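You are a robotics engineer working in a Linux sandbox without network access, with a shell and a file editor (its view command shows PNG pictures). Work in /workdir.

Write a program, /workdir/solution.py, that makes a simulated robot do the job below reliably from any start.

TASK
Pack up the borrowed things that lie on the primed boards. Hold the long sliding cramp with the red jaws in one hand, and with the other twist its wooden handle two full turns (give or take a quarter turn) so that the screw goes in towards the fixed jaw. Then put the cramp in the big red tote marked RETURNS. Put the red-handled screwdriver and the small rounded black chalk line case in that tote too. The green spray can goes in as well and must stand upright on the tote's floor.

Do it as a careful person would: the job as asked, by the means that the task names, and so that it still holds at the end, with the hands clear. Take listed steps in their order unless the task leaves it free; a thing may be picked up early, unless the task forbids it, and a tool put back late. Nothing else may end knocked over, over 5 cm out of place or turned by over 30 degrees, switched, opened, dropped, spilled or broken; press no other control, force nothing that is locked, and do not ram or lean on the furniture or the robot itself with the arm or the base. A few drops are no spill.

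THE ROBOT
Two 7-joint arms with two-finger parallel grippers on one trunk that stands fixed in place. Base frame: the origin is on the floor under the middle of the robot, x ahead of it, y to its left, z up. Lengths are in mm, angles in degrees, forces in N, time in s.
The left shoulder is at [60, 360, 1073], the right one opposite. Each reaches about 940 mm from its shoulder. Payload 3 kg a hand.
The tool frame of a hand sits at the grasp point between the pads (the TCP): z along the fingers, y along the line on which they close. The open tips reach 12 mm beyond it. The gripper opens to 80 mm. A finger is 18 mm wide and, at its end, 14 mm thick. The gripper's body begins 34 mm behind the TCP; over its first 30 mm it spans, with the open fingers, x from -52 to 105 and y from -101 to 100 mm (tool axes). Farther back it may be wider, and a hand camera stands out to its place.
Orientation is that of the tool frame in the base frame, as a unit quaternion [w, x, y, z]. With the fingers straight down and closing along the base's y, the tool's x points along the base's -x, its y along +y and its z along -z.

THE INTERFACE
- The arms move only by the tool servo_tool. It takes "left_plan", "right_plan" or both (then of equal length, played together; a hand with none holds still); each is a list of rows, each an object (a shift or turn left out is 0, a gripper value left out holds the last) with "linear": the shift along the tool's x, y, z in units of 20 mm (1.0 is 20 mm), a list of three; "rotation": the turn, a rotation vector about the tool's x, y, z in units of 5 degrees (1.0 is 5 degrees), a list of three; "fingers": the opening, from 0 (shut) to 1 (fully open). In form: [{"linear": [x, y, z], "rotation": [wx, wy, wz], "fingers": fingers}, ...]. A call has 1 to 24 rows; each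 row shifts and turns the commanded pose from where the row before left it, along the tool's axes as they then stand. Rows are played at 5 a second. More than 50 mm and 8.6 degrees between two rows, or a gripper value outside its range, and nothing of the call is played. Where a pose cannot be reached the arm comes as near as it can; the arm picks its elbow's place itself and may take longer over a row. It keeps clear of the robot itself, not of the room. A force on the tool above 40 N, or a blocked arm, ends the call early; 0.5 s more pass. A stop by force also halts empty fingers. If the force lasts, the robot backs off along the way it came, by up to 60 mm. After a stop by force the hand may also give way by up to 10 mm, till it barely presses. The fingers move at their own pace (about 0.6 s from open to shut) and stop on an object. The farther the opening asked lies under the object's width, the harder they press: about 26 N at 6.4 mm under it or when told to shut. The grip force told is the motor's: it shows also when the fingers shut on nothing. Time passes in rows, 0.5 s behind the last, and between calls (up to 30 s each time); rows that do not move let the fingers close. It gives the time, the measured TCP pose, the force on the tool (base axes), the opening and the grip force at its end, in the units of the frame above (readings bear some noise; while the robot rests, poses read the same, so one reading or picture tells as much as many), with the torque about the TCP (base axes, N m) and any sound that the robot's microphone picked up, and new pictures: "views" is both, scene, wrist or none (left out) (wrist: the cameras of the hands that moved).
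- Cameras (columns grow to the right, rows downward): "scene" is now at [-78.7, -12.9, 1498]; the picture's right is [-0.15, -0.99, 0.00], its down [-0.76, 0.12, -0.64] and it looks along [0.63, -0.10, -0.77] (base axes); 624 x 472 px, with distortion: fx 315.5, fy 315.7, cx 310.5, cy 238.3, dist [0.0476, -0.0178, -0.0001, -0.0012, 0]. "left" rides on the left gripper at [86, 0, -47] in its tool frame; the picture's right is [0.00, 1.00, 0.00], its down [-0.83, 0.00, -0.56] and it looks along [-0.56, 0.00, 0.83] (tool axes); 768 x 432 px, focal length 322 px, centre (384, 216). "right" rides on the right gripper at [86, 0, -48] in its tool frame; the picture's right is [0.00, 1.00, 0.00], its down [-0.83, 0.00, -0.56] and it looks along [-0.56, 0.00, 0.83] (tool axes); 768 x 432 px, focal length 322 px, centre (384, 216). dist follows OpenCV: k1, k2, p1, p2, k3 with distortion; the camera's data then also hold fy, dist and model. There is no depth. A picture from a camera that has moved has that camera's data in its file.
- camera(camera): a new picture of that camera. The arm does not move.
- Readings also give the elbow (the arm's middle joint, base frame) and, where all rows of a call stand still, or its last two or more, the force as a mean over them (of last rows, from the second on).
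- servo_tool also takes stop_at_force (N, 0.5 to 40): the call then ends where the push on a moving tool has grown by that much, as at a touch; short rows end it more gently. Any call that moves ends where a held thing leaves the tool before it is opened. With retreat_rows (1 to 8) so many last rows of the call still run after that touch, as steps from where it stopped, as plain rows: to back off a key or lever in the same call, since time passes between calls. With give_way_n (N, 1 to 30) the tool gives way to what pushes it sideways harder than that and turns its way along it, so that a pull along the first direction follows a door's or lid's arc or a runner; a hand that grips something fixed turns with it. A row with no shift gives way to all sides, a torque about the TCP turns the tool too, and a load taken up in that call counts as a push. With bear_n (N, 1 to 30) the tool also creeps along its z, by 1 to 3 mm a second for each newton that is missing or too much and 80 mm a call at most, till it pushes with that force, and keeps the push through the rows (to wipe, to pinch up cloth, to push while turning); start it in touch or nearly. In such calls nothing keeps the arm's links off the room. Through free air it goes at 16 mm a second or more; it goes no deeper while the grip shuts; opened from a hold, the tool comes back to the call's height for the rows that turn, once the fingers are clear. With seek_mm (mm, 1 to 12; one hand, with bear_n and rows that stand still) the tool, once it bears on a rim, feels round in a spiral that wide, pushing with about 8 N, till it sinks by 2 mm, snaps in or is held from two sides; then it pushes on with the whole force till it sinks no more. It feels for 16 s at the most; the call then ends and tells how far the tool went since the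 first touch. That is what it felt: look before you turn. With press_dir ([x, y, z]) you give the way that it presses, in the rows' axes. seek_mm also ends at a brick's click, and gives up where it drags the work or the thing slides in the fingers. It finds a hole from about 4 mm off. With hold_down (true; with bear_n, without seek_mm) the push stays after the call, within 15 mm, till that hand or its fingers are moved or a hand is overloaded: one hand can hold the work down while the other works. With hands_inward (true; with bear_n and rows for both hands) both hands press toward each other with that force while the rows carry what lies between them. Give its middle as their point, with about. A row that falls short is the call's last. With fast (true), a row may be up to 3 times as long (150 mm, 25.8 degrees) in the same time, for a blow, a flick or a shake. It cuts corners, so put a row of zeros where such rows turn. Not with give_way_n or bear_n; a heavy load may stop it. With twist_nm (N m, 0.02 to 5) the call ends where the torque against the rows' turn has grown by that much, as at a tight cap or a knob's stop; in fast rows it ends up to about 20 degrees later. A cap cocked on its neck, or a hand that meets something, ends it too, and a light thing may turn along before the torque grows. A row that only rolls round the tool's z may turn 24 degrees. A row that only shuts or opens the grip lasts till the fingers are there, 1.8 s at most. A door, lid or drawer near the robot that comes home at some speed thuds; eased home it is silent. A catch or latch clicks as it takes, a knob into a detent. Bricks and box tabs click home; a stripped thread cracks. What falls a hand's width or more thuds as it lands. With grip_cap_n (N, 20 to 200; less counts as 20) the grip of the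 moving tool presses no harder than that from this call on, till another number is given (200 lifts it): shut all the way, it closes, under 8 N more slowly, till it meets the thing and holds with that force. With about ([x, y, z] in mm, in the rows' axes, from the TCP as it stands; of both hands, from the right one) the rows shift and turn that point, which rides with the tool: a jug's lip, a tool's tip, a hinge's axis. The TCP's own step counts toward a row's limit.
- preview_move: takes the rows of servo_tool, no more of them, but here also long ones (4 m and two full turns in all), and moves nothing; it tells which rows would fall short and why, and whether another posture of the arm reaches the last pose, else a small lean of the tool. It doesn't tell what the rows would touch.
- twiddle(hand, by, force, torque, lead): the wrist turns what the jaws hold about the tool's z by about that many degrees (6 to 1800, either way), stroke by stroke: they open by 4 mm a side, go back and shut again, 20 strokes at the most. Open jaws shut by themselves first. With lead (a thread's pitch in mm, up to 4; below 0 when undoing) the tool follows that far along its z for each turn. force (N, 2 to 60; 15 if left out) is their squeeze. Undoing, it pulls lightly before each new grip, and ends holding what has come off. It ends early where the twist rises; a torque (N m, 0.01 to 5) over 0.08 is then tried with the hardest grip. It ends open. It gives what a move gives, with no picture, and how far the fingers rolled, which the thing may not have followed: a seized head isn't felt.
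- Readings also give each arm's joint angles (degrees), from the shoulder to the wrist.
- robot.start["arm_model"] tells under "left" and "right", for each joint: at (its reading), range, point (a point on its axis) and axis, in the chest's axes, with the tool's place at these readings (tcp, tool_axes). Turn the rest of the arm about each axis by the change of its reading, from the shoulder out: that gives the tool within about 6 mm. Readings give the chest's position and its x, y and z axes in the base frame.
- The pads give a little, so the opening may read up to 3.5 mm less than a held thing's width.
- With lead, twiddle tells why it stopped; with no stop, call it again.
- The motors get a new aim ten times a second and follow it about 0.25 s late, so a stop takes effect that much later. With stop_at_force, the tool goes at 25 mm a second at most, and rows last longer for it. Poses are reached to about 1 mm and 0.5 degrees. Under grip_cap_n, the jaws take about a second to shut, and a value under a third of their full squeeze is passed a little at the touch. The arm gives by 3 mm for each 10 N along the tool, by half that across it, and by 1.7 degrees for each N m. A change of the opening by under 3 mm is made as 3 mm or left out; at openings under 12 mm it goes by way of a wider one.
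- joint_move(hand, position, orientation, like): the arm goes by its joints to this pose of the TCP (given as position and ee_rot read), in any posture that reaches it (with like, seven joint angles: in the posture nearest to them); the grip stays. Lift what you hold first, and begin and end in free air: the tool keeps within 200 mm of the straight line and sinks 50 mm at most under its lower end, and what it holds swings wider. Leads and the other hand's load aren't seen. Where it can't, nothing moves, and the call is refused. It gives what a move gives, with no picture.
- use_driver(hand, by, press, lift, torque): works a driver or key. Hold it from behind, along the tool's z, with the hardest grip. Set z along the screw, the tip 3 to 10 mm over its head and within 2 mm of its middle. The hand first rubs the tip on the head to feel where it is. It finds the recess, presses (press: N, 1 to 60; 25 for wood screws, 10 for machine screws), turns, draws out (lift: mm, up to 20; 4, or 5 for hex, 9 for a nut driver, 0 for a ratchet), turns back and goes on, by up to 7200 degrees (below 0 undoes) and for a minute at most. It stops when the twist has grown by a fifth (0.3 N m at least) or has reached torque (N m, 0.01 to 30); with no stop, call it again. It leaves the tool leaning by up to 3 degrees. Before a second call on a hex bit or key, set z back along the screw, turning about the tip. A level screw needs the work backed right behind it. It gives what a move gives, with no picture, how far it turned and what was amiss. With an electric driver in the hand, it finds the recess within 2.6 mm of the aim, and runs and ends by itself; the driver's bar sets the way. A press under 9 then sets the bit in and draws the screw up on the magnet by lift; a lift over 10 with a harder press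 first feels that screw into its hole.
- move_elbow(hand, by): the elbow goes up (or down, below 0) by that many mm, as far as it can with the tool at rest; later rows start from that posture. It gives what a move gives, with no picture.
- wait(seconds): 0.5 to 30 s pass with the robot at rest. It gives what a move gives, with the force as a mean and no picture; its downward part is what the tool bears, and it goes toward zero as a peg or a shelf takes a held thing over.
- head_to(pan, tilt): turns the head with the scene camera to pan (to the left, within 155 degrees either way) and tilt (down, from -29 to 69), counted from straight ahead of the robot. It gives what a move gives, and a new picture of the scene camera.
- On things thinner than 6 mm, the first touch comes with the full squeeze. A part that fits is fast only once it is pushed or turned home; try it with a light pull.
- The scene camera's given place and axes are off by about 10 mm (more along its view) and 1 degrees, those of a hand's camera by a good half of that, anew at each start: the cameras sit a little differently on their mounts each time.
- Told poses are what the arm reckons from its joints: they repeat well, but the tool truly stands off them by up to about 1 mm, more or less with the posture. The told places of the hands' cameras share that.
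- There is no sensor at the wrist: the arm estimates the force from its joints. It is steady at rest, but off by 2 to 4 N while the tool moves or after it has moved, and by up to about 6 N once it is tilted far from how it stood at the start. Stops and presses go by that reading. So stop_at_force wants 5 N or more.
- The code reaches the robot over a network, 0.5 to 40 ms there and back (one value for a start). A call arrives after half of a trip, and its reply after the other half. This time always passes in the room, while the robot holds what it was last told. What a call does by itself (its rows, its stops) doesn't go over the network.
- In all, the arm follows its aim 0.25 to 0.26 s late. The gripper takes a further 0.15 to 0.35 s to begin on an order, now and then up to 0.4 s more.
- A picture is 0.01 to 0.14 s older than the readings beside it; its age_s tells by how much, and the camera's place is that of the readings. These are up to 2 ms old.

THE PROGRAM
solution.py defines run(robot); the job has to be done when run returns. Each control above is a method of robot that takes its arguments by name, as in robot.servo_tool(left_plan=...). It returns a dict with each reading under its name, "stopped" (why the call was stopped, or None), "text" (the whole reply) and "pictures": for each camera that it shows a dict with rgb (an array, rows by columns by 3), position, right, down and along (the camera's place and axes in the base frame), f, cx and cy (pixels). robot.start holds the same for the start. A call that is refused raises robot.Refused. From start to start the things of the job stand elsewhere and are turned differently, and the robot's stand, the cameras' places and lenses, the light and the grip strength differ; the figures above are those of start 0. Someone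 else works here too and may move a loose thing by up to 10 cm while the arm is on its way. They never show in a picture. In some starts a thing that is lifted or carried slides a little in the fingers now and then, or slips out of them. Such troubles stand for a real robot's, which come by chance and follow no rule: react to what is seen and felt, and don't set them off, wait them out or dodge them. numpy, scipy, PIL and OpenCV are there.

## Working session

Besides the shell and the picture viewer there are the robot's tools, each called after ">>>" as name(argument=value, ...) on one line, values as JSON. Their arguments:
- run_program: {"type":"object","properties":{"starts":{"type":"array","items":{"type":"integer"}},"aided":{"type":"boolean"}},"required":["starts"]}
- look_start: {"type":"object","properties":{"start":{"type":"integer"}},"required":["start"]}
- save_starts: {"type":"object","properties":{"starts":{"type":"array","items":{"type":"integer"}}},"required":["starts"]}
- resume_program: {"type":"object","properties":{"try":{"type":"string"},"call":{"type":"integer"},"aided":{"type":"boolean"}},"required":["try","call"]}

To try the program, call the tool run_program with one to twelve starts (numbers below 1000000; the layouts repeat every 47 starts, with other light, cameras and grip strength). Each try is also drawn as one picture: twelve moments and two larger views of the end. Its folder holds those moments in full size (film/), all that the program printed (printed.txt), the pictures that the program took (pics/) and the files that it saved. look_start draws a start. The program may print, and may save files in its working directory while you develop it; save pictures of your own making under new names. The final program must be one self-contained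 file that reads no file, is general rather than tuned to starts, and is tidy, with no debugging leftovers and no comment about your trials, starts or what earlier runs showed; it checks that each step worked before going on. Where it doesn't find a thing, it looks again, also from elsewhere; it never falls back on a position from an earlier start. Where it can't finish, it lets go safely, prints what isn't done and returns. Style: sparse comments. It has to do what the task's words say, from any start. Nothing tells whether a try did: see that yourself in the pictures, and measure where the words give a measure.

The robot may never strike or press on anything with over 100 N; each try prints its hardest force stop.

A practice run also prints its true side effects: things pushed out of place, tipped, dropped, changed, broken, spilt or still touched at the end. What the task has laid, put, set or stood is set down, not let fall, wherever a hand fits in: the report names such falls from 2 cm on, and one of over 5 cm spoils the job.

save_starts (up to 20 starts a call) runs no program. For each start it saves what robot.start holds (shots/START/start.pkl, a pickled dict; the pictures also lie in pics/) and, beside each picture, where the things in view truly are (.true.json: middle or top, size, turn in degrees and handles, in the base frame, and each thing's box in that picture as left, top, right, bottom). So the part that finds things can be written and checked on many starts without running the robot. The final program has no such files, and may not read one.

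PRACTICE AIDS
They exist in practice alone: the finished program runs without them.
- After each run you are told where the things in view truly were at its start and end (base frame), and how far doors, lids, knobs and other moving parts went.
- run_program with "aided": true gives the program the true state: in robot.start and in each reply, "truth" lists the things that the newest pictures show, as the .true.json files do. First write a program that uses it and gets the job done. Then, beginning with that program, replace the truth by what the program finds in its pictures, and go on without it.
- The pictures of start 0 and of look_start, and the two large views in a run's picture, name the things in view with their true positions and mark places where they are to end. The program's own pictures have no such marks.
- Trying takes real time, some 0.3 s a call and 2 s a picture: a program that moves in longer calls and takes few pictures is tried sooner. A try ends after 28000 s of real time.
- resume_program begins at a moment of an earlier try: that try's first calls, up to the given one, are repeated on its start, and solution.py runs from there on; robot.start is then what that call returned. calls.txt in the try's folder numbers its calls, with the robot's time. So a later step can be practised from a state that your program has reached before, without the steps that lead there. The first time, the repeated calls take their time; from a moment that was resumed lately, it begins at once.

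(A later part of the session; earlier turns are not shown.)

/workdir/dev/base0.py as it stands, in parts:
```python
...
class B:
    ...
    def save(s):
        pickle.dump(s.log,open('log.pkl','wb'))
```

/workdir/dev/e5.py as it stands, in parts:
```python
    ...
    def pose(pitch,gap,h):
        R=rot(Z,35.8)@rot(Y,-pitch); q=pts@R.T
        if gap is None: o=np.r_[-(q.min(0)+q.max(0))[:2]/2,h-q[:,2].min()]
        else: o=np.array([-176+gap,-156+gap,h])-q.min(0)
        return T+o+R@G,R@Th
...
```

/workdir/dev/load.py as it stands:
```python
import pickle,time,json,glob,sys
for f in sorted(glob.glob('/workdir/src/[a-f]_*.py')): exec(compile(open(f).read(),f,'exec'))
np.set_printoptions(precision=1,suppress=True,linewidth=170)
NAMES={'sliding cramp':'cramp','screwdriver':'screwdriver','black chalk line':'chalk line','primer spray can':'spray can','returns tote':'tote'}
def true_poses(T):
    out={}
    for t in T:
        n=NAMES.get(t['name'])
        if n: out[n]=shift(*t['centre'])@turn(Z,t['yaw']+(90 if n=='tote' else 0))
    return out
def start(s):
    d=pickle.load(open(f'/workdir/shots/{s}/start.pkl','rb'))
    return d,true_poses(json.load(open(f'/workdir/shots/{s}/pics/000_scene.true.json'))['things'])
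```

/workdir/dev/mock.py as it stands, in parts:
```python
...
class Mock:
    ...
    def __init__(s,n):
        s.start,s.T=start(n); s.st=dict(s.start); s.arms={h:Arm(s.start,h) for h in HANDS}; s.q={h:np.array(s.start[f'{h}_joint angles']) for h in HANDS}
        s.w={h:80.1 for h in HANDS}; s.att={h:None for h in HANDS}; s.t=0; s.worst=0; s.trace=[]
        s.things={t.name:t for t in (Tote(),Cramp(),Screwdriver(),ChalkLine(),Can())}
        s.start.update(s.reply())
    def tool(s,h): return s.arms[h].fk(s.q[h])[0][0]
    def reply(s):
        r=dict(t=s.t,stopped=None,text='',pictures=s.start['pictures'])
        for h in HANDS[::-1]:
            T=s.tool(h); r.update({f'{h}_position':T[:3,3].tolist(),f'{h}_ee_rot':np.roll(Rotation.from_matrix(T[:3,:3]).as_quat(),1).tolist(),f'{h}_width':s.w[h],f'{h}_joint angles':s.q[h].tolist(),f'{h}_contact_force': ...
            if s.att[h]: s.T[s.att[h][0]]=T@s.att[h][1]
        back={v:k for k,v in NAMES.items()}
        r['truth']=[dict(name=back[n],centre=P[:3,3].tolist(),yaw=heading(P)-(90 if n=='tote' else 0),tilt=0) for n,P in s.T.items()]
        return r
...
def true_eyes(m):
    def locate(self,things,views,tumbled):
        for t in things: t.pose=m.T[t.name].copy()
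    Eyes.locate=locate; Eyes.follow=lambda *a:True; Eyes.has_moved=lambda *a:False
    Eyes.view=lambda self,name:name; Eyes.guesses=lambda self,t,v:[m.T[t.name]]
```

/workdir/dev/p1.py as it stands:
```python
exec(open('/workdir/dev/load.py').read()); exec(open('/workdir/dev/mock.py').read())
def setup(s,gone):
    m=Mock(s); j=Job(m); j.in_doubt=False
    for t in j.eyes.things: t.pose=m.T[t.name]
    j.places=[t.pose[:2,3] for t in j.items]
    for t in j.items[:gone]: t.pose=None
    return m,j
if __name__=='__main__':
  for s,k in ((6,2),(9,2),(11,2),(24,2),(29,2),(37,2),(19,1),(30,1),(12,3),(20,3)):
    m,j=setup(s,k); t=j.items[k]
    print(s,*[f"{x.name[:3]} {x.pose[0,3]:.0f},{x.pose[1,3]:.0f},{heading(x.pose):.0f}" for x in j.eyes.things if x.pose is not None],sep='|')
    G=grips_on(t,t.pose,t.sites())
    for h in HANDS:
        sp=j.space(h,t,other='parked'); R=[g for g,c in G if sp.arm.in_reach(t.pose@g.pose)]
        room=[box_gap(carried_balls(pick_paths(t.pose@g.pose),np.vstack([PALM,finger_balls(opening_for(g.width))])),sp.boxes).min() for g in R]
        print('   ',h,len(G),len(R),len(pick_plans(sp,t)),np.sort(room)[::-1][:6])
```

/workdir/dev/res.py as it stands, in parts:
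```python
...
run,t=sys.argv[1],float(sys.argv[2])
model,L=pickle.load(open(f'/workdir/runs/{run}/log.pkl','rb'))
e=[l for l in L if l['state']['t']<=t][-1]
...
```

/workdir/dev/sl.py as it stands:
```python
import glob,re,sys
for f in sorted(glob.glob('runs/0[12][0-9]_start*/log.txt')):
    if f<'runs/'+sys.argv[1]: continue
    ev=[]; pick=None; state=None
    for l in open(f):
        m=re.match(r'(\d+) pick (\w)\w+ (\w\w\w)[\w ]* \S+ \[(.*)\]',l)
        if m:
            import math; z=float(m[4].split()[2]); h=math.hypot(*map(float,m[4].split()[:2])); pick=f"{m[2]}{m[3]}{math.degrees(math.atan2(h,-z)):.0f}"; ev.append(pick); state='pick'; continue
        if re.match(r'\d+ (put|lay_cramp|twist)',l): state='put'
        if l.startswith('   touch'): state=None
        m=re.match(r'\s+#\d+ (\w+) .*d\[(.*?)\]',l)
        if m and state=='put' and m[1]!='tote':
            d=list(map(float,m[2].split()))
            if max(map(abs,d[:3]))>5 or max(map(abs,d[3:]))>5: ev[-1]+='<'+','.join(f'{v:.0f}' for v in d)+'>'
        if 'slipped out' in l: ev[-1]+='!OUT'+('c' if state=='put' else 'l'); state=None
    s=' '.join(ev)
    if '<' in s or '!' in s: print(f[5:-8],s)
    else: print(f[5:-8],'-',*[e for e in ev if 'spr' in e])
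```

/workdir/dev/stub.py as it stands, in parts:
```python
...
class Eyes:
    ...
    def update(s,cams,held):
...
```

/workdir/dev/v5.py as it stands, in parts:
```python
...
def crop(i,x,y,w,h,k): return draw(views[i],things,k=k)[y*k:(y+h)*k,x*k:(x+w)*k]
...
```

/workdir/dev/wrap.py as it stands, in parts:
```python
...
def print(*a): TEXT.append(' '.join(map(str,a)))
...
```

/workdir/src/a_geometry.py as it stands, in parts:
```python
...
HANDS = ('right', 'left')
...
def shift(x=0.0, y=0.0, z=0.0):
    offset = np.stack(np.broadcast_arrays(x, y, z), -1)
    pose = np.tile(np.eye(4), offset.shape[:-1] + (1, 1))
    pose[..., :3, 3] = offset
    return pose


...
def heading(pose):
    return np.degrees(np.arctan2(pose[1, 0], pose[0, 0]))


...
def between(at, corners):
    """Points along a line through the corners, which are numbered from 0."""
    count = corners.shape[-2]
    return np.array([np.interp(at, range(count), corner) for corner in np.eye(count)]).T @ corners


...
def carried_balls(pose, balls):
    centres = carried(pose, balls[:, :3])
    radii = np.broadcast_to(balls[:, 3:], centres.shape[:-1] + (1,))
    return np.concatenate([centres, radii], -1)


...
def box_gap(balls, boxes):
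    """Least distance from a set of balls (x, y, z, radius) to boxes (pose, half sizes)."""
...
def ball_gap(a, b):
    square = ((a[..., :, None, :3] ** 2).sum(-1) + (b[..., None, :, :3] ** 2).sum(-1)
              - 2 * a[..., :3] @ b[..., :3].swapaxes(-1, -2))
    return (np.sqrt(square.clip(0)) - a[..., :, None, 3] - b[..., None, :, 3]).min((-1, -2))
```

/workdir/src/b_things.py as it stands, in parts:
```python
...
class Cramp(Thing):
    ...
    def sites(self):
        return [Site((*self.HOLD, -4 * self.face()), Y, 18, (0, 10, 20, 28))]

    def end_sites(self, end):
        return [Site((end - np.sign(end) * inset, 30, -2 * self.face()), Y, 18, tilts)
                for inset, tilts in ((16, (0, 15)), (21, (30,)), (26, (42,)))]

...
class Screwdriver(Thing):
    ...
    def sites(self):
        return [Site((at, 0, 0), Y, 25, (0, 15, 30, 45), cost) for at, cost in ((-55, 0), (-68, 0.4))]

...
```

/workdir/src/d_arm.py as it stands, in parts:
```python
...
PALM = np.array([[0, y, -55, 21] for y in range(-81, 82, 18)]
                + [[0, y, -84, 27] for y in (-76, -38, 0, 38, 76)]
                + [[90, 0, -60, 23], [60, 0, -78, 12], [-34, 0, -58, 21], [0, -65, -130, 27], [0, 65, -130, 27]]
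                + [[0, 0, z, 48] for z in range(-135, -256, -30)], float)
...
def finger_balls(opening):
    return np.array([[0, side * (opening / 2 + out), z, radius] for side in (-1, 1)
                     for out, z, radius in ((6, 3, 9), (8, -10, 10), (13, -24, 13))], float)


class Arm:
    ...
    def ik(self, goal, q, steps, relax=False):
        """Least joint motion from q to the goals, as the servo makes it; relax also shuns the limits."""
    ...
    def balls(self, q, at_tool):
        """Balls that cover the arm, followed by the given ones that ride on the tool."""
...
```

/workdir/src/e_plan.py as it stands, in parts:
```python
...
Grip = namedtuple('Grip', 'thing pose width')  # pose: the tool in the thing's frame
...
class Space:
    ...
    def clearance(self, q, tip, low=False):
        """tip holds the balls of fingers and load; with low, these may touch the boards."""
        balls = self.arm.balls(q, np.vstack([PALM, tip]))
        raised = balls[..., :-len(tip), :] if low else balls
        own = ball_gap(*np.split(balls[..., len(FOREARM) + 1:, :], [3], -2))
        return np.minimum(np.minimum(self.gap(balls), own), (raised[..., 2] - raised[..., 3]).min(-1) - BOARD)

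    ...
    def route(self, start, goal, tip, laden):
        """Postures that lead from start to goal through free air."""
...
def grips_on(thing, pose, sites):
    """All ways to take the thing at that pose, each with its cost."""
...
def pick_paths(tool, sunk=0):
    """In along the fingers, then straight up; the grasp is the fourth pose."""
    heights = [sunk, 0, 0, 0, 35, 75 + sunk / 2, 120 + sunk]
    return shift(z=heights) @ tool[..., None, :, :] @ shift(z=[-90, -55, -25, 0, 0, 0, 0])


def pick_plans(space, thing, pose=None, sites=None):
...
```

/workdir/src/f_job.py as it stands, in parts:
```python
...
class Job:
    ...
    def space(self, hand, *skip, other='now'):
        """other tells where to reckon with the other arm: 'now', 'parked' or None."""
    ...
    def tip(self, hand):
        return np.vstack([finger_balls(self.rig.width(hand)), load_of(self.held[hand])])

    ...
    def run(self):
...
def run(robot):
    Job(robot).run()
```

>>> run_program(starts=[114,120,121,122,123,124,125,126,127,128,129,130], aided=true)

```text
start 114: the program ran to its end; ended at 672 s after 370 calls; force stops 0; side effects: none; picture: runs/028_start114/film.png
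truly, at the start (base frame, mm): sliding cramp middle [400.0, 121.0, 821.0], turned -90.0 degrees; sliding cramp handle middle [372.0, -10.0, 826.0], turned to 0.0 degrees (shut 0.0, open 2880.0); returns tote middle [680.0, -260.0, 912.0], turned -90.0 degrees; screwdriver middle [647.0, 153.0, 824.0], turned 152.0 degrees; black chalk line middle [904.0, 63.0, 834.0], turned 84.0 degrees; primer spray can middle [990.0, 30.0, 902.0], turned -141.0 degrees; tote top [680.0, -260.0, 816.0], turned -90.0 degrees
truly, at the end (base frame, mm): sliding cramp middle [660.0, -263.0, 870.0], turned -144.0 degrees; sliding cramp handle middle [547.0, -310.0, 896.0], turned to 726.7 degrees (shut 0.0, open 2880.0); returns tote middle [678.0, -262.0, 912.0], turned -90.0 degrees; screwdriver middle [723.0, -335.0, 828.0], turned -152.0 degrees; black chalk line middle [717.0, -179.0, 838.0], turned 117.0 degrees; primer spray can middle [608.0, -176.0, 906.0], turned -47.0 degrees
truly, parts that move: sliding cramp handle turns from 0 (shut) to 2880 (open) degrees: 0 at the start, 0 to 726.7 on the way, 726.7 at the end; sliding cramp pad slides from 0 (shut) to 16 (open) mm: 0 at the start, 0 to 4 on the way, 4 at the end; sliding cramp jaw slides from 0 (shut) to 205 (open) mm: -0 at the start, -0 to 4.4 on the way, 4.4 at the end
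0 setbacks

start 120: the program ran to its end; ended at 381 s after 205 calls; force stops 0; side effects: none; picture: runs/028_start120/film.png
truly, at the start (base frame, mm): sliding cramp middle [361.0, 166.0, 821.0], turned -90.0 degrees; sliding cramp handle middle [332.0, 36.0, 826.0], turned to 0.0 degrees (shut 0.0, open 2880.0); returns tote middle [680.0, -210.0, 912.0], turned -90.0 degrees; screwdriver middle [576.0, 79.0, 825.0], turned -177.0 degrees; black chalk line middle [819.0, 84.0, 834.0], turned 10.0 degrees; primer spray can middle [805.0, 282.0, 902.0], turned 143.0 degrees; tote top [680.0, -210.0, 816.0], turned -90.0 degrees
truly, at the end (base frame, mm): sliding cramp middle [658.0, -211.0, 870.0], turned -144.0 degrees; sliding cramp handle middle [542.0, -259.0, 896.0], turned to 725.5 degrees (shut 0.0, open 2880.0); returns tote middle [676.0, -211.0, 912.0], turned -90.0 degrees; screwdriver middle [724.0, -277.0, 828.0], turned -160.0 degrees; black chalk line middle [705.0, -111.0, 838.0], turned 76.0 degrees; primer spray can middle [585.0, -142.0, 906.0], turned 113.0 degrees; tote top [676.0, -211.0, 816.0], turned -90.0 degrees
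truly, parts that move: sliding cramp handle turns from 0 (shut) to 2880 (open) degrees: 0 at the start, 0 to 725.5 on the way, 725.5 at the end; sliding cramp jaw slides from 0 (shut) to 205 (open) mm: -0 at the start, -0 to 1.3 on the way, 1.3 at the end; sliding cramp pad slides from 0 (shut) to 16 (open) mm: 0 at the start, 0 to 4 on the way, 4 at the end
0 setbacks

start 121: the program ran to its end; ended at 398 s after 225 calls; force stops 0; side effects: none; picture: runs/028_start121/film.png
truly, at the start (base frame, mm): sliding cramp middle [366.0, -124.0, 823.0], turned -56.0 degrees; sliding cramp handle middle [415.0, -248.0, 823.0], turned to 0.0 degrees (shut 0.0, open 2880.0); returns tote middle [680.0, -510.0, 912.0], turned -90.0 degrees; screwdriver middle [561.0, -123.0, 825.0], turned -88.0 degrees; black chalk line middle [637.0, -120.0, 834.0], turned 135.0 degrees; primer spray can middle [966.0, -222.0, 902.0], turned -150.0 degrees; tote top [680.0, -510.0, 816.0], turned -90.0 degrees
truly, at the end (base frame, mm): sliding cramp middle [662.0, -511.0, 870.0], turned -144.0 degrees; sliding cramp handle middle [546.0, -560.0, 896.0], turned to 725.9 degrees (shut 0.0, open 2880.0); returns tote middle [680.0, -511.0, 912.0], turned -90.0 degrees; screwdriver middle [719.0, -588.0, 828.0], turned -154.0 degrees; black chalk line middle [722.0, -423.0, 838.0], turned 127.0 degrees; primer spray can middle [627.0, -428.0, 906.0], turned -55.0 degrees; tote top [680.0, -511.0, 816.0], turned -90.0 degrees
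truly, parts that move: sliding cramp handle turns from 0 (shut) to 2880 (open) degrees: 0 at the start, 0 to 725.9 on the way, 725.9 at the end; sliding cramp jaw slides from 0 (shut) to 205 (open) mm: 0 at the start, 0 to 1.3 on the way, 1.3 at the end; sliding cramp pad slides from 0 (shut) to 16 (open) mm: 0 at the start, 0 to 4 on the way, 4 at the end
0 setbacks

start 122: the program ran to its end; ended at 585 s after 346 calls; force stops 0; side effects: none; picture: runs/028_start122/film.png
truly, at the start (base frame, mm): sliding cramp middle [400.0, 371.0, 821.0], turned -90.0 degrees; sliding cramp handle middle [372.0, 240.0, 826.0], turned to 0.0 degrees (shut 0.0, open 2880.0); returns tote middle [680.0, -10.0, 912.0], turned -90.0 degrees; screwdriver middle [607.0, 420.0, 825.0], turned 14.0 degrees; black chalk line middle [627.0, 336.0, 834.0], turned -11.0 degrees; primer spray can middle [950.0, 270.0, 902.0], turned 31.0 degrees; tote top [680.0, -10.0, 816.0], turned -90.0 degrees; sliding cramp pad middle [372.0, 324.0, 823.0], slid to 0.0 (shut 0.0, open 16.0); sliding cramp jaw middle [400.0, 310.0, 823.0], slid to -0.0 (shut 0.0, open 205.0)
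truly, at the end (base frame, mm): sliding cramp middle [700.0, -8.0, 870.0], turned 36.0 degrees; sliding cramp handle middle [815.0, 41.0, 896.0], turned to 704.9 degrees (shut 0.0, open 2880.0); returns tote middle [682.0, -8.0, 912.0], turned -90.0 degrees; screwdriver middle [718.0, -44.0, 828.0], turned 26.0 degrees; black chalk line middle [591.0, 79.0, 838.0], turned -50.0 degrees; primer spray can middle [776.0, -86.0, 906.0], turned 20.0 degrees; tote top [682.0, -8.0, 816.0], turned -90.0 degrees
truly, parts that move: sliding cramp handle turns from 0 (shut) to 2880 (open) degrees: 0 at the start, 0 to 704.9 on the way, 704.9 at the end; sliding cramp pad slides from 0 (shut) to 16 (open) mm: 0 at the start, 0 to 3.9 on the way, 3.9 at the end; sliding cramp jaw slides from 0 (shut) to 205 (open) mm: -0 at the start, -0 to 1.7 on the way, 1.7 at the end
0 setbacks

start 123: the program ran to its end; ended at 613 s after 337 calls; force stops 0; side effects: none; picture: runs/028_start123/film.png
truly, at the start (base frame, mm): sliding cramp middle [450.0, 171.0, 821.0], turned -90.0 degrees; sliding cramp handle middle [422.0, 40.0, 826.0], turned to 0.0 degrees (shut 0.0, open 2880.0); returns tote middle [730.0, -210.0, 912.0], turned -90.0 degrees; screwdriver middle [599.0, 160.0, 824.0], turned -60.0 degrees; black chalk line middle [941.0, 196.0, 834.0], turned -102.0 degrees; primer spray can middle [725.0, 154.0, 902.0], turned 53.0 degrees; tote top [730.0, -210.0, 816.0], turned -90.0 degrees
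truly, at the end (base frame, mm): sliding cramp middle [750.0, -214.0, 870.0], turned 35.0 degrees; sliding cramp handle middle [866.0, -167.0, 896.0], turned to 714.9 degrees (shut 0.0, open 2880.0); returns tote middle [732.0, -214.0, 912.0], turned -91.0 degrees; screwdriver middle [665.0, -302.0, 839.0], turned -151.0 degrees; black chalk line middle [628.0, -137.0, 838.0], turned 42.0 degrees; primer spray can middle [721.0, -112.0, 906.0], turned -41.0 degrees; tote top [732.0, -214.0, 816.0], turned -91.0 degrees
truly, parts that move: sliding cramp handle turns from 0 (shut) to 2880 (open) degrees: 0 at the start, 0 to 714.9 on the way, 714.9 at the end; sliding cramp jaw slides from 0 (shut) to 205 (open) mm: -0 at the start, -0 to 2.1 on the way, 2.1 at the end; sliding cramp pad slides from 0 (shut) to 16 (open) mm: 0 at the start, 0 to 4 on the way, 4 at the end
3 setbacks

start 124: the program ran to its end; ended at 490 s after 285 calls; force stops 0; side effects: none; picture: runs/028_start124/film.png
truly, at the start (base frame, mm): sliding cramp middle [406.0, 123.0, 823.0], turned 52.0 degrees; sliding cramp handle middle [508.0, 209.0, 823.0], turned to 0.0 degrees (shut 0.0, open 2880.0); returns tote middle [730.0, -260.0, 912.0], turned -90.0 degrees; screwdriver middle [722.0, 139.0, 825.0], turned 177.0 degrees; black chalk line middle [816.0, 23.0, 834.0], turned -128.0 degrees; primer spray can middle [803.0, 219.0, 902.0], turned -72.0 degrees; tote top [730.0, -260.0, 816.0], turned -90.0 degrees
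truly, at the end (base frame, mm): sliding cramp middle [750.0, -258.0, 870.0], turned 36.0 degrees; sliding cramp handle middle [866.0, -210.0, 896.0], turned to 724.4 degrees (shut 0.0, open 2880.0); returns tote middle [733.0, -258.0, 912.0], turned -90.0 degrees; screwdriver middle [688.0, -196.0, 828.0], turned 31.0 degrees; black chalk line middle [730.0, -304.0, 838.0], turned 93.0 degrees; primer spray can middle [820.0, -343.0, 906.0], turned -15.0 degrees; tote top [733.0, -258.0, 816.0], turned -90.0 degrees
truly, parts that move: sliding cramp handle turns from 0 (shut) to 2880 (open) degrees: 0 at the start, 0 to 724.4 on the way, 724.4 at the end; sliding cramp pad slides from 0 (shut) to 16 (open) mm: 0 at the start, 0 to 4 on the way, 4 at the end; sliding cramp jaw slides from 0 (shut) to 205 (open) mm: 0 at the start, 0 to 1.4 on the way, 1.4 at the end
0 setbacks

start 125: the program ran to its end; ended at 448 s after 253 calls; force stops 0; side effects: none; picture: runs/028_start125/film.png
truly, at the start (base frame, mm): sliding cramp middle [400.0, 271.0, 821.0], turned -90.0 degrees; sliding cramp handle middle [372.0, 141.0, 826.0], turned to 0.0 degrees (shut 0.0, open 2880.0); returns tote middle [680.0, -110.0, 912.0], turned -90.0 degrees; screwdriver middle [632.0, 353.0, 824.0], turned -29.0 degrees; black chalk line middle [824.0, 162.0, 834.0], turned -106.0 degrees; primer spray can middle [945.0, 270.0, 902.0], turned -53.0 degrees; tote top [680.0, -110.0, 816.0], turned -90.0 degrees
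truly, at the end (base frame, mm): sliding cramp middle [662.0, -111.0, 870.0], turned -144.0 degrees; sliding cramp handle middle [546.0, -160.0, 896.0], turned to 713.6 degrees (shut 0.0, open 2880.0); returns tote middle [679.0, -111.0, 912.0], turned -90.0 degrees; screwdriver middle [736.0, -44.0, 837.0], turned 16.0 degrees; black chalk line middle [669.0, -16.0, 838.0], turned 1.0 degrees; primer spray can middle [742.0, -203.0, 906.0], turned -67.0 degrees; tote top [679.0, -111.0, 816.0], turned -90.0 degrees
truly, parts that move: sliding cramp handle turns from 0 (shut) to 2880 (open) degrees: 0 at the start, 0 to 713.6 on the way, 713.6 at the end; sliding cramp jaw slides from 0 (shut) to 205 (open) mm: -0 at the start, -0 to 1.6 on the way, 1.6 at the end; sliding cramp pad slides from 0 (shut) to 16 (open) mm: 0 at the start, 0 to 4 on the way, 4 at the end
0 setbacks

start 126: the program ran to its end; ended at 402 s after 223 calls; force stops 0; side effects: none; picture: runs/028_start126/film.png
truly, at the start (base frame, mm): sliding cramp middle [400.0, 171.0, 821.0], turned -90.0 degrees; sliding cramp handle middle [372.0, 40.0, 826.0], turned to 0.0 degrees (shut 0.0, open 2880.0); returns tote middle [680.0, -210.0, 912.0], turned -90.0 degrees; screwdriver middle [576.0, 176.0, 824.0], turned 90.0 degrees; black chalk line middle [625.0, 164.0, 834.0], turned 103.0 degrees; primer spray can middle [798.0, 206.0, 902.0], turned -167.0 degrees; tote top [680.0, -210.0, 816.0], turned -90.0 degrees
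truly, at the end (base frame, mm): sliding cramp middle [662.0, -211.0, 870.0], turned -144.0 degrees; sliding cramp handle middle [547.0, -260.0, 896.0], turned to 701.4 degrees (shut 0.0, open 2880.0); returns tote middle [680.0, -211.0, 912.0], turned -90.0 degrees; screwdriver middle [719.0, -277.0, 828.0], turned -152.0 degrees; black chalk line middle [737.0, -116.0, 838.0], turned 114.0 degrees; primer spray can middle [632.0, -128.0, 906.0], turned -97.0 degrees; tote top [680.0, -211.0, 816.0], turned -90.0 degrees
truly, parts that move: sliding cramp handle turns from 0 (shut) to 2880 (open) degrees: 0 at the start, 0 to 701.4 on the way, 701.4 at the end; sliding cramp jaw slides from 0 (shut) to 205 (open) mm: -0 at the start, -0 to 1.6 on the way, 1.6 at the end; sliding cramp pad slides from 0 (shut) to 16 (open) mm: 0 at the start, 0 to 3.9 on the way, 3.9 at the end
0 setbacks

start 127: the program ran to its end; ended at 379 s after 340 calls; force stops 0; side effects: none; picture: runs/028_start127/film.png
truly, at the start (base frame, mm): sliding cramp middle [438.0, 44.0, 823.0], turned 8.0 degrees; sliding cramp handle middle [571.0, 35.0, 823.0], turned to 0.0 degrees (shut 0.0, open 2880.0); returns tote middle [680.0, -260.0, 912.0], turned -90.0 degrees; screwdriver middle [622.0, 198.0, 825.0], turned 177.0 degrees; black chalk line middle [826.0, 134.0, 834.0], turned -6.0 degrees; primer spray can middle [719.0, 27.0, 902.0], turned 150.0 degrees; tote top [680.0, -260.0, 816.0], turned -90.0 degrees; sliding cramp jaw middle [497.0, 52.0, 823.0], slid to 0.0 (shut 0.0, open 205.0)
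truly, at the end (base frame, mm): sliding cramp middle [437.0, 44.0, 823.0], turned 8.0 degrees; sliding cramp handle middle [570.0, 34.0, 823.0], turned to 0.0 degrees (shut 0.0, open 2880.0); returns tote middle [680.0, -260.0, 912.0], turned -90.0 degrees; screwdriver middle [622.0, 202.0, 824.0], turned 177.0 degrees; black chalk line middle [826.0, 134.0, 834.0], turned -6.0 degrees; primer spray can middle [719.0, 27.0, 902.0], turned 150.0 degrees; tote top [680.0, -260.0, 816.0], turned -90.0 degrees
truly, parts that move: sliding cramp handle turns from 0 (shut) to 2880 (open) degrees: 0 at the start, 0 to 0 on the way, 0 at the end; sliding cramp jaw slides from 0 (shut) to 205 (open) mm: 0 at the start, 0 to 0 on the way, 0 at the end; sliding cramp pad slides from 0 (shut) to 16 (open) mm: 0 at the start, 0 to 0 on the way, 0 at the end
143 setbacks Not done: the handle has been turned by only 0 degrees. Not done: the cramp is not packed as asked. Not done: the screwdriver is not packed as asked. Not done: the chalk line is not packed as asked. Not done: the spray can is not packed as asked.

start 128: the program ran to its end; ended at 459 s after 261 calls; force stops 0; side effects: none; picture: runs/028_start128/film.png
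truly, at the start (base frame, mm): sliding cramp middle [371.0, 271.0, 821.0], turned -93.0 degrees; sliding cramp handle middle [337.0, 142.0, 826.0], turned to 0.0 degrees (shut 0.0, open 2880.0); returns tote middle [680.0, -110.0, 912.0], turned -90.0 degrees; screwdriver middle [593.0, 180.0, 824.0], turned 32.0 degrees; black chalk line middle [797.0, 272.0, 834.0], turned 17.0 degrees; primer spray can middle [978.0, 284.0, 902.0], turned 26.0 degrees; tote top [680.0, -110.0, 816.0], turned -90.0 degrees
truly, at the end (base frame, mm): sliding cramp middle [656.0, -107.0, 870.0], turned -144.0 degrees; sliding cramp handle middle [540.0, -156.0, 896.0], turned to 722.1 degrees (shut 0.0, open 2880.0); returns tote middle [673.0, -107.0, 912.0], turned -90.0 degrees; screwdriver middle [729.0, -165.0, 828.0], turned -164.0 degrees; black chalk line middle [566.0, -14.0, 838.0], turned 132.0 degrees; primer spray can middle [681.0, -32.0, 906.0], turned 55.0 degrees; tote top [673.0, -107.0, 816.0], turned -90.0 degrees
truly, parts that move: sliding cramp handle turns from 0 (shut) to 2880 (open) degrees: 0 at the start, 0 to 722.1 on the way, 722.1 at the end; sliding cramp jaw slides from 0 (shut) to 205 (open) mm: -0 at the start, -0 to 1.9 on the way, 1.9 at the end; sliding cramp pad slides from 0 (shut) to 16 (open) mm: 0 at the start, 0 to 4 on the way, 4 at the end
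1 setbacks

start 129: the program ran to its end; ended at 471 s after 268 calls; force stops 0; side effects: none; picture: runs/028_start129/film.png
truly, at the start (base frame, mm): sliding cramp middle [449.0, 164.0, 823.0], turned -58.0 degrees; sliding cramp handle middle [494.0, 39.0, 823.0], turned to 0.0 degrees (shut 0.0, open 2880.0); returns tote middle [680.0, -210.0, 912.0], turned -90.0 degrees; screwdriver middle [770.0, 217.0, 825.0], turned 7.0 degrees; black chalk line middle [645.0, 99.0, 834.0], turned -110.0 degrees; primer spray can middle [786.0, 59.0, 902.0], turned -84.0 degrees; tote top [680.0, -210.0, 816.0], turned -90.0 degrees
truly, at the end (base frame, mm): sliding cramp middle [659.0, -213.0, 870.0], turned -144.0 degrees; sliding cramp handle middle [547.0, -259.0, 896.0], turned to 736.9 degrees (shut 0.0, open 2880.0); returns tote middle [677.0, -212.0, 912.0], turned -90.0 degrees; screwdriver middle [722.0, -287.0, 828.0], turned -157.0 degrees; black chalk line middle [703.0, -121.0, 838.0], turned -113.0 degrees; primer spray can middle [619.0, -129.0, 906.0], turned -16.0 degrees
truly, parts that move: sliding cramp handle turns from 0 (shut) to 2880 (open) degrees: 0 at the start, 0 to 736.9 on the way, 736.9 at the end; sliding cramp jaw slides from 0 (shut) to 205 (open) mm: 0 at the start, 0 to 4.9 on the way, 4.9 at the end; sliding cramp pad slides from 0 (shut) to 16 (open) mm: 0 at the start, 0 to 4.1 on the way, 4.1 at the end
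0 setbacks

start 130: the program ran to its end; ended at 599 s after 330 calls; force stops 0; side effects: none; picture: runs/028_start130/film.png
truly, at the start (base frame, mm): sliding cramp middle [353.0, 271.0, 821.0], turned 103.0 degrees; sliding cramp handle middle [351.0, 404.0, 826.0], turned to 0.0 degrees (shut 0.0, open 2880.0); returns tote middle [680.0, -110.0, 912.0], turned -90.0 degrees; screwdriver middle [522.0, 302.0, 824.0], turned 102.0 degrees; black chalk line middle [642.0, 260.0, 834.0], turned -150.0 degrees; primer spray can middle [969.0, 297.0, 902.0], turned -93.0 degrees; tote top [680.0, -110.0, 816.0], turned -90.0 degrees
truly, at the end (base frame, mm): sliding cramp middle [432.0, 38.0, 823.0], turned 88.0 degrees; sliding cramp handle middle [463.0, 155.0, 823.0], turned to 723.9 degrees (shut 0.0, open 2880.0); returns tote middle [680.0, -110.0, 912.0], turned -90.0 degrees; screwdriver middle [631.0, -75.0, 828.0], turned 47.0 degrees; black chalk line middle [759.0, -75.0, 838.0], turned -145.0 degrees; primer spray can middle [703.0, -188.0, 906.0], turned -153.0 degrees; tote top [680.0, -110.0, 816.0], turned -90.0 degrees
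truly, parts that move: sliding cramp handle turns from 0 (shut) to 2880 (open) degrees: 0 at the start, 0 to 724 on the way, 723.9 at the end; sliding cramp pad slides from 0 (shut) to 16 (open) mm: 0 at the start, 0 to 4 on the way, 4 at the end; sliding cramp jaw slides from 0 (shut) to 205 (open) mm: -0 at the start, -0 to 9 on the way, 9 at the end
6 setbacks Not done: the cramp is not packed as asked.
```

```bash
cd /workdir; head -16 runs/028_start127/log.txt | cut -c1-200; echo; grep -v "^   #.*tote" runs/028_start130/log.txt | cut -c1-170 | head -64; for s in 123 128; do echo $s; grep -B3 Setback runs/028_start$s/log.txt | cut -c1-150; done; python dev/sl.py 028; grep -c refused runs/028*/log.txt | tr '\n' ' '; grep "posture off" runs/028*/log.txt | head
```

```text
27 survey [1 -0 1] [0 -1 -1] [1 -0 -1] [1 -0 -0] [1 -0 0]
27 pick left cramp 1.1 [0.7 0.1 -0.7]
   #9 cramp s0.3 m0.84 d[-0 1 0 0 0 -0] e[0 -0 -1]
   #10 cramp s0.3 m0.71 d[-1 -1 -0 -0 -0 -0] e[-1 -1 -1]
   touch [263 50 830]
54 pick right cramp 3.7 [-0.2 -0.0 -1.0]
   #12 cramp s0.3 m0.67 d[-1 -0 -0 -0 -0 0] e[-1 -1 -3]t3
   #13 cramp s0.3 m0.55 d[-1 -0 -0 0 -0 0] e[-1 -1 -3]t3
Setback: there is no free way for the arm.
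Setback: there is no free way for the arm.
Setback: there is no free way for the arm.
Setback: there is no free way for the arm.
Setback: there is no free way for the arm.
Setback: there is no free way for the arm.
Setback: there is no free way for the arm.
Setback: there is no free way for the arm.

26 survey [-0 0 1] [-0 0 1]t2 [-0 0 1]t23 [-1 0 1] [1 1 0]
26 pick left cramp 0.8 [0.2 -0.7 -0.7]
   #9 cramp s0.4 m0.77 d[-0 -1 0 0 -0 0] e[1 0 1]t2
   #10 cramp s0.5 m0.83 d[1 -0 0 0 -0 0] e[1 1 1]t2
52 pick right cramp 3.6 [0.0 -0.2 -1.0]
   #12 cramp s0.4 m0.64 d[-1 0 -0 0 0 0] e[1 -1 2]t7
   #13 cramp s0.2 m0.57 d[-0 -1 -0 0 -0 -0] e[2 -1 2]t7
77 twist
   #16 cramp s1.6 m0.61 d[1 1 -3 1 0 0] e[-1 -1 1]t31
   #19 cramp s1.6 m0.59 d[0 0 -1 1 -1 -0] e[-0 -1 0]t31
   turned 720 723.9 grip [-36 30 0]
164 lay_cramp
174 joint_move stopped (right hand): the held thing left the tool; the commanded pose is now the measured one
174 posture off 61 [36 7 8 93 -15 76 -62] [51 -9 11 137 -37 60 -1]
Setback: the cramp slipped out of the fingers.
203 survey [0 0 0] [-0 -8 -2] [-0 0 1]t23 [-0 1 0] [2 1 -0]
203 make_room
Setback: there is no way to move the cramp.
236 survey [-0 0 1] [-0 -8 -2] [-0 0 1]t23 [-1 0 0] [2 1 -0]
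236 make_room
Setback: there is no way to move the cramp.
270 survey [-1 0 0] [-1 -8 -3] [-0 0 1]t23 [-1 1 0] [1 1 -0]
270 make_room
Setback: there is no way to move the cramp.
305 survey [-0 0 0] [-1 -8 -2] [-0 0 1]t23 [-0 1 0] [2 1 -0]
305 make_room
Setback: there is no way to move the cramp.
340 survey [-0 0 1] [-0 -8 0] [-1 0 1]t23 [-1 1 0] [2 1 -0]
340 pick left screwdriver 1.3 [0.1 -0.5 -0.9]
   #46 screw s0.8 m0.81 d[-1 -0 0 -0 0 -0] e[-0 -0 1]t23
   #47 screw s0.7 m0.79 d[-0 -0 0 -0 0 0] e[0 -0 1]t23
365 put left 5.2 [596 -115 832]
   #49 screw s0.6 m0.93 d[-1 0 1 -0 -0 0] e[-1 -0 2]t23
   touch [595 -114 832]
   #50 screw s1.0 m0.90 d[0 1 -0 -0 -1 -0] e[-1 -0 2]t23
407 pick right chalk line 1.7 [0.2 0.1 -1.0]
   #52 chalk s1.0 m1.00 d[1 -1 0 0 0 0] e[1 1 0]
   #53 chalk s1.0 m1.00 d[-0 -0 0 0 0 0] e[1 0 0]
422 put right 6.0 [729 -73 835]
432 joint_move stopped (right hand): the held thing left the tool; the commanded pose is now the measured one
Setback: the chalk line slipped out of the fingers.
461 survey [-0 0 1] [-2 -8 -3] [-0 -0 0] [1 1 -0]
461 pick right chalk line 1.9 [-0.0 0.0 -1.0]
   #60 chalk s1.0 m0.97 d[1 -1 0 -0 -0 1] e[1 0 1]
   #61 chalk s1.0 m0.97 d[0 0 -0 -0 0 -0] e[1 0 1]
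488 put right 6.7 [756 -76 833]
   #63 chalk s1.9 m0.93 d[-2 -1 -34 0 2 0] e[-1 -0 2]
   touch [759 -74 869]
   #64 chalk s1.0 m0.86 d[4 2 -7 6 -1 -0] e[2 3 -4]
520 pick left spray can 1.1 [0.7 -0.3 -0.6]
   #66 spray s1.0 m0.84 d[-3 -2 0 0 0 0] e[2 -2 -0]
   #67 spray s1.0 m0.92 d[-1 1 1 0 0 0] e[0 -2 1]
534 put left 5.5 [698 -186 980]
   #69 spray s1.2 m0.74 d[-0 0 1 1 1 0] e[-2 1 3]t1
   touch [697 -186 980]
   #70 spray UNSEEN s0.0 m0.00 d[0 0 0 0 0 -0] e[-4 1 3]
599 survey [-1 0 1] [-3 -6 -7]
Not done: the cramp is not packed as asked.
599 end; real 1648 cpu 101
123
   #43 chalk s1.0 m0.98 d[-0 0 1 0 0 -0] e[2 -1 -1]
371 put right 4.6 [644 -123 831]
375 joint_move stopped (right hand): the held thing left the tool; the commanded pose is now the measured one
Setback: the chalk line slipped out of the fingers.
--
   touch [609 168 828]
427 put right 4.5 [629 -136 832]
431 joint_move stopped (right hand): the held thing left the tool; the commanded pose is now the measured one
Setback: the chalk line slipped out of the fingers.
462 survey [2 2 -0] [1 2 -5] [-11 -3 1]
462 pick right chalk line 0.6 [-0.4 0.4 -0.9]
Setback: the tote is no longer where it was.
128
   touch [782 -149 829]
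   #34 screw s0.7 m0.86 d[-4 1 -1 -0 -1 0] e[1 0 3]t23
324 pick left chalk line 1.2 [-0.0 0.0 -1.0]
Setback: the chalk line is no longer where it was.
028_start114 - rspr36
028_start120 - lspr22
028_start121 - rspr53
028_start122 lcra29 lcra29 rcra0<0,-0,-9,0,-2,-0> rcra11 lcra29 rcra0 lscr18 lscr17 lcha30 lspr50
028_start123 lcra17 rcra29 rscr0 lspr19 lcha37 rcha29!OUTc rcha29!OUTc rcha32 rcha29 rspr18
028_start124 - lspr19 rspr19
028_start125 - lspr52
028_start126 - rspr66
028_start127 -
028_start128 - lspr51
028_start129 - rspr17
028_start130 lcra46 rcra11!OUTc lscr30 rcha13!OUTc rcha0<-2,-1,-34,0,2,0> lspr52
runs/028_start114/log.txt:0 runs/028_start120/log.txt:1 runs/028_start121/log.txt:0 runs/028_start122/log.txt:1 runs/028_start123/log.txt:0 runs/028_start124/log.txt:0 runs/028_start125/log.txt:0 runs/028_start126/log.txt:0 runs/028_start127/log.txt:0 runs/028_start128/log.txt:0 runs/028_start129/log.txt:0 runs/028_start130/log.txt:0 runs/028_start130/log.txt:174 posture off 61 [36 7 8 93 -15 76 -62] [51 -9 11 137 -37 60 -1]
```

```bash
cd /workdir; cat > /tmp/q.py <<'EOF'
exec(open('/workdir/dev/p1.py').read().split("if __name__")[0])
from PIL import Image
a=Image.open('runs/028_start127/film.png'); b=Image.open('runs/028_start130/film.png')
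o=Image.new('RGB',(1280,800)); o.paste(a.crop((0,600,1280,1000)),(0,0)); o.paste(b.crop((0,600,1280,1000)),(0,400)); o.save('pics/f.png')
EOF
python /tmp/q.py; sed -n 28,50p runs/028_start127/calls.txt | tr '\n' ';'
```

```text
28 50.8 s servo_tool;29 51.6 s servo_tool;30 52.7 s servo_tool;31 54.0 s servo_tool;32 56.9 s joint_move;33 58.8 s joint_move;34 60.6 s joint_move;35 60.6 s camera;36 60.7 s camera;37 63.0 s servo_tool;38 63.1 s camera;39 65.1 s servo_tool;40 67.5 s servo_tool;41 69.1 s servo_tool;42 70.3 s servo_tool;43 71.6 s servo_tool;44 76.0 s servo_tool;45 76.7 s servo_tool;46 76.8 s camera;47 79.2 s servo_tool;48 79.3 s camera;49 81.2 s servo_tool;50 81.2 s camera;
```

View /workdir/pics/f.png

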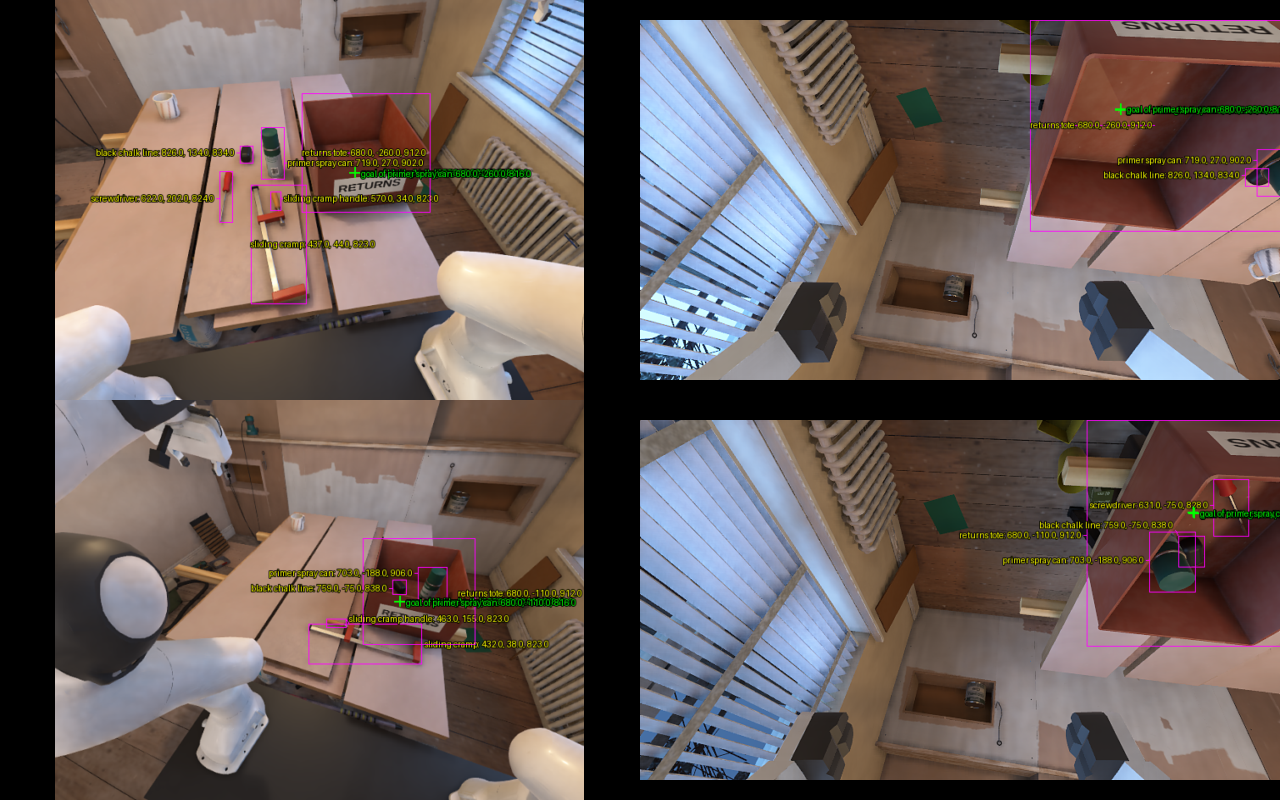

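```bash
cd /workdir; cat > dev/st.py <<'EOF'
exec(open('/workdir/dev/p1.py').read().split("if __name__")[0])
def state(run,i):
    model,L=pickle.load(open(f'/workdir/runs/{run}/log.pkl','rb')); e=L[i]
    m,j=setup(int(run.split('start')[1])%47,0); true_eyes(m)
    first=[l for l in L if all(p is not None for p in l['poses'].values())][0]
    j.places=[p[:2,3] for n,p in first['poses'].items() if n!='tote']
    for t in j.eyes.things:
        t.pose=e['poses'][t.name]
        if t.pose is not None: m.T[t.name]=t.pose.copy()
    for h in HANDS:
        m.q[h]=np.array(e['state'][f'{h}_joint angles']); m.w[h]=e['state'][f'{h}_width']
        g=e['held'][h]
        if g: t=[t for t in j.items if t.name==g[0]][0]; j.held[h]=Grip(t,g[1],round(m.w[h])); m.att[h]=(g[0],inv(g[1]))
    j.packed=[t for t in j.items if t.name in e['packed']]; j.rig.state.update(m.reply())
    return m,j
EOF
cat > /tmp/q.py <<'EOF'
exec(open('/workdir/dev/st.py').read())
for i in (14,16,40):
    m,j=state('028_start127',i)
    for h in HANDS: print(i,h,m.q[h].round(),m.tool(h)[:3,3].round(),m.tool(h)[:3,2].round(1),bool(j.held[h]))
m,j=state('028_start127',14)
for doubt in (False,True):
    j.in_doubt=doubt; sp=j.space('left'); q=m.q['left']; tip=j.tip('left')
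    print(sp.clearance(between(np.linspace(0,1,13),np.array([q,sp.arm.parked])),tip).round())
    for k in range(3):
        try: print(sp.route(q,sp.arm.parked,tip,False).round())
        except Setback as s: print(s)
m,j=state('028_start130',30); c=j.cramp; print(c.pose[:3,3],heading(c.pose))
for h in HANDS:
    sp=j.space(h,c,other='parked'); G=grips_on(c,c.pose,c.sites())
    print(h,[round(box_gap(carried_balls(pick_paths(c.pose@g.pose),np.vstack([PALM,finger_balls(50)])),sp.boxes).min()) for g,_ in G],len(pick_plans(sp,c)),[len(pick_plans(sp,c,sites=c.end_sites(e))) for e,_ in c.ENDS])
EOF
python /tmp/q.py
```

```text
14 right [  82.   30.  -32.  121.   33.   45. -161.] [397.  68. 828.] [-0.2 -0.  -1. ] True
14 left [ 75. -27.   5. 163. -48.  54. -60.] [208.  43. 986.] [ 0.6  0.1 -0.8] False
16 right [  82.   30.  -32.  121.   33.   45. -161.] [397.  68. 828.] [-0.2 -0.  -1. ] True
16 left [ 75. -27.   5. 163. -48.  54. -60.] [208.  43. 986.] [ 0.6  0.1 -0.8] False
40 right [  82.   30.  -32.  121.   33.   45. -161.] [397.  68. 828.] [-0.2 -0.  -1. ] True
40 left [ 75. -27.   5. 163. -48.  54. -60.] [208.  43. 986.] [ 0.6  0.1 -0.8] False
[-12. -53. -79. -58. -12.  23.  68.  72.  72.  72.  72.  72.  72.]
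there is no free way for the arm
there is no free way for the arm
there is no free way for the arm
[-12. -53. -79. -58. -12.  23.  68.  72.  72.  72.  72.  72.  72.]
there is no free way for the arm
there is no free way for the arm
there is no free way for the arm
[431.6  29.7 821.2] 88.04457969240038
right [-5, -5, -7, -6, -6, -7, -5, -8, -5, -8, -4] 0 [0, 7]
left [-5, -5, -7, -6, -6, -7, -5, -8, -5, -8, -4] 0 [0, 8]
```

```bash
cd /workdir; cat > /tmp/q.py <<'EOF'
exec(open('/workdir/dev/st.py').read())
m,j=state('028_start127',14); sp=j.space('left'); tip=j.tip('left'); arm=sp.arm
q=m.q['left'][None]; T=m.tool('left'); Q=[q[0]]
for dz in np.linspace(0,-90,10)[1:]: q,_=arm.ik((shift(z=dz)@T)[None],q,6); Q.append(q[0])
Q=np.array(Q); print(sp.clearance(Q,tip).round(),Q[-1].round())
B=arm.balls(Q[[0,-1]],np.vstack([PALM,tip])); print('boxes',box_gap(B,sp.boxes),'shoulders',ball_gap(B,sp.balls[:6]),'other',ball_gap(B,sp.balls[6:]))
for q in (Q[-1],Q[0]):
  ok=0;t0=time.time()
  for k in range(12):
    try: r=sp.route(q,arm.parked,tip,False); ok+=1
    except Setback as s: pass
  print(ok,time.time()-t0)
EOF
OMP_NUM_THREADS=1 python /tmp/q.py
```

```text
[-12.  -7.  -0.   4.   8.   8.  10.  12.  16.  20.] [ 71. -11.   6. 163. -62.  43. -43.]
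boxes [22.3 32.1] shoulders [67.4 49.6] other [-12.   19.6]
0 9.588500261306763
0 9.496346950531006
```

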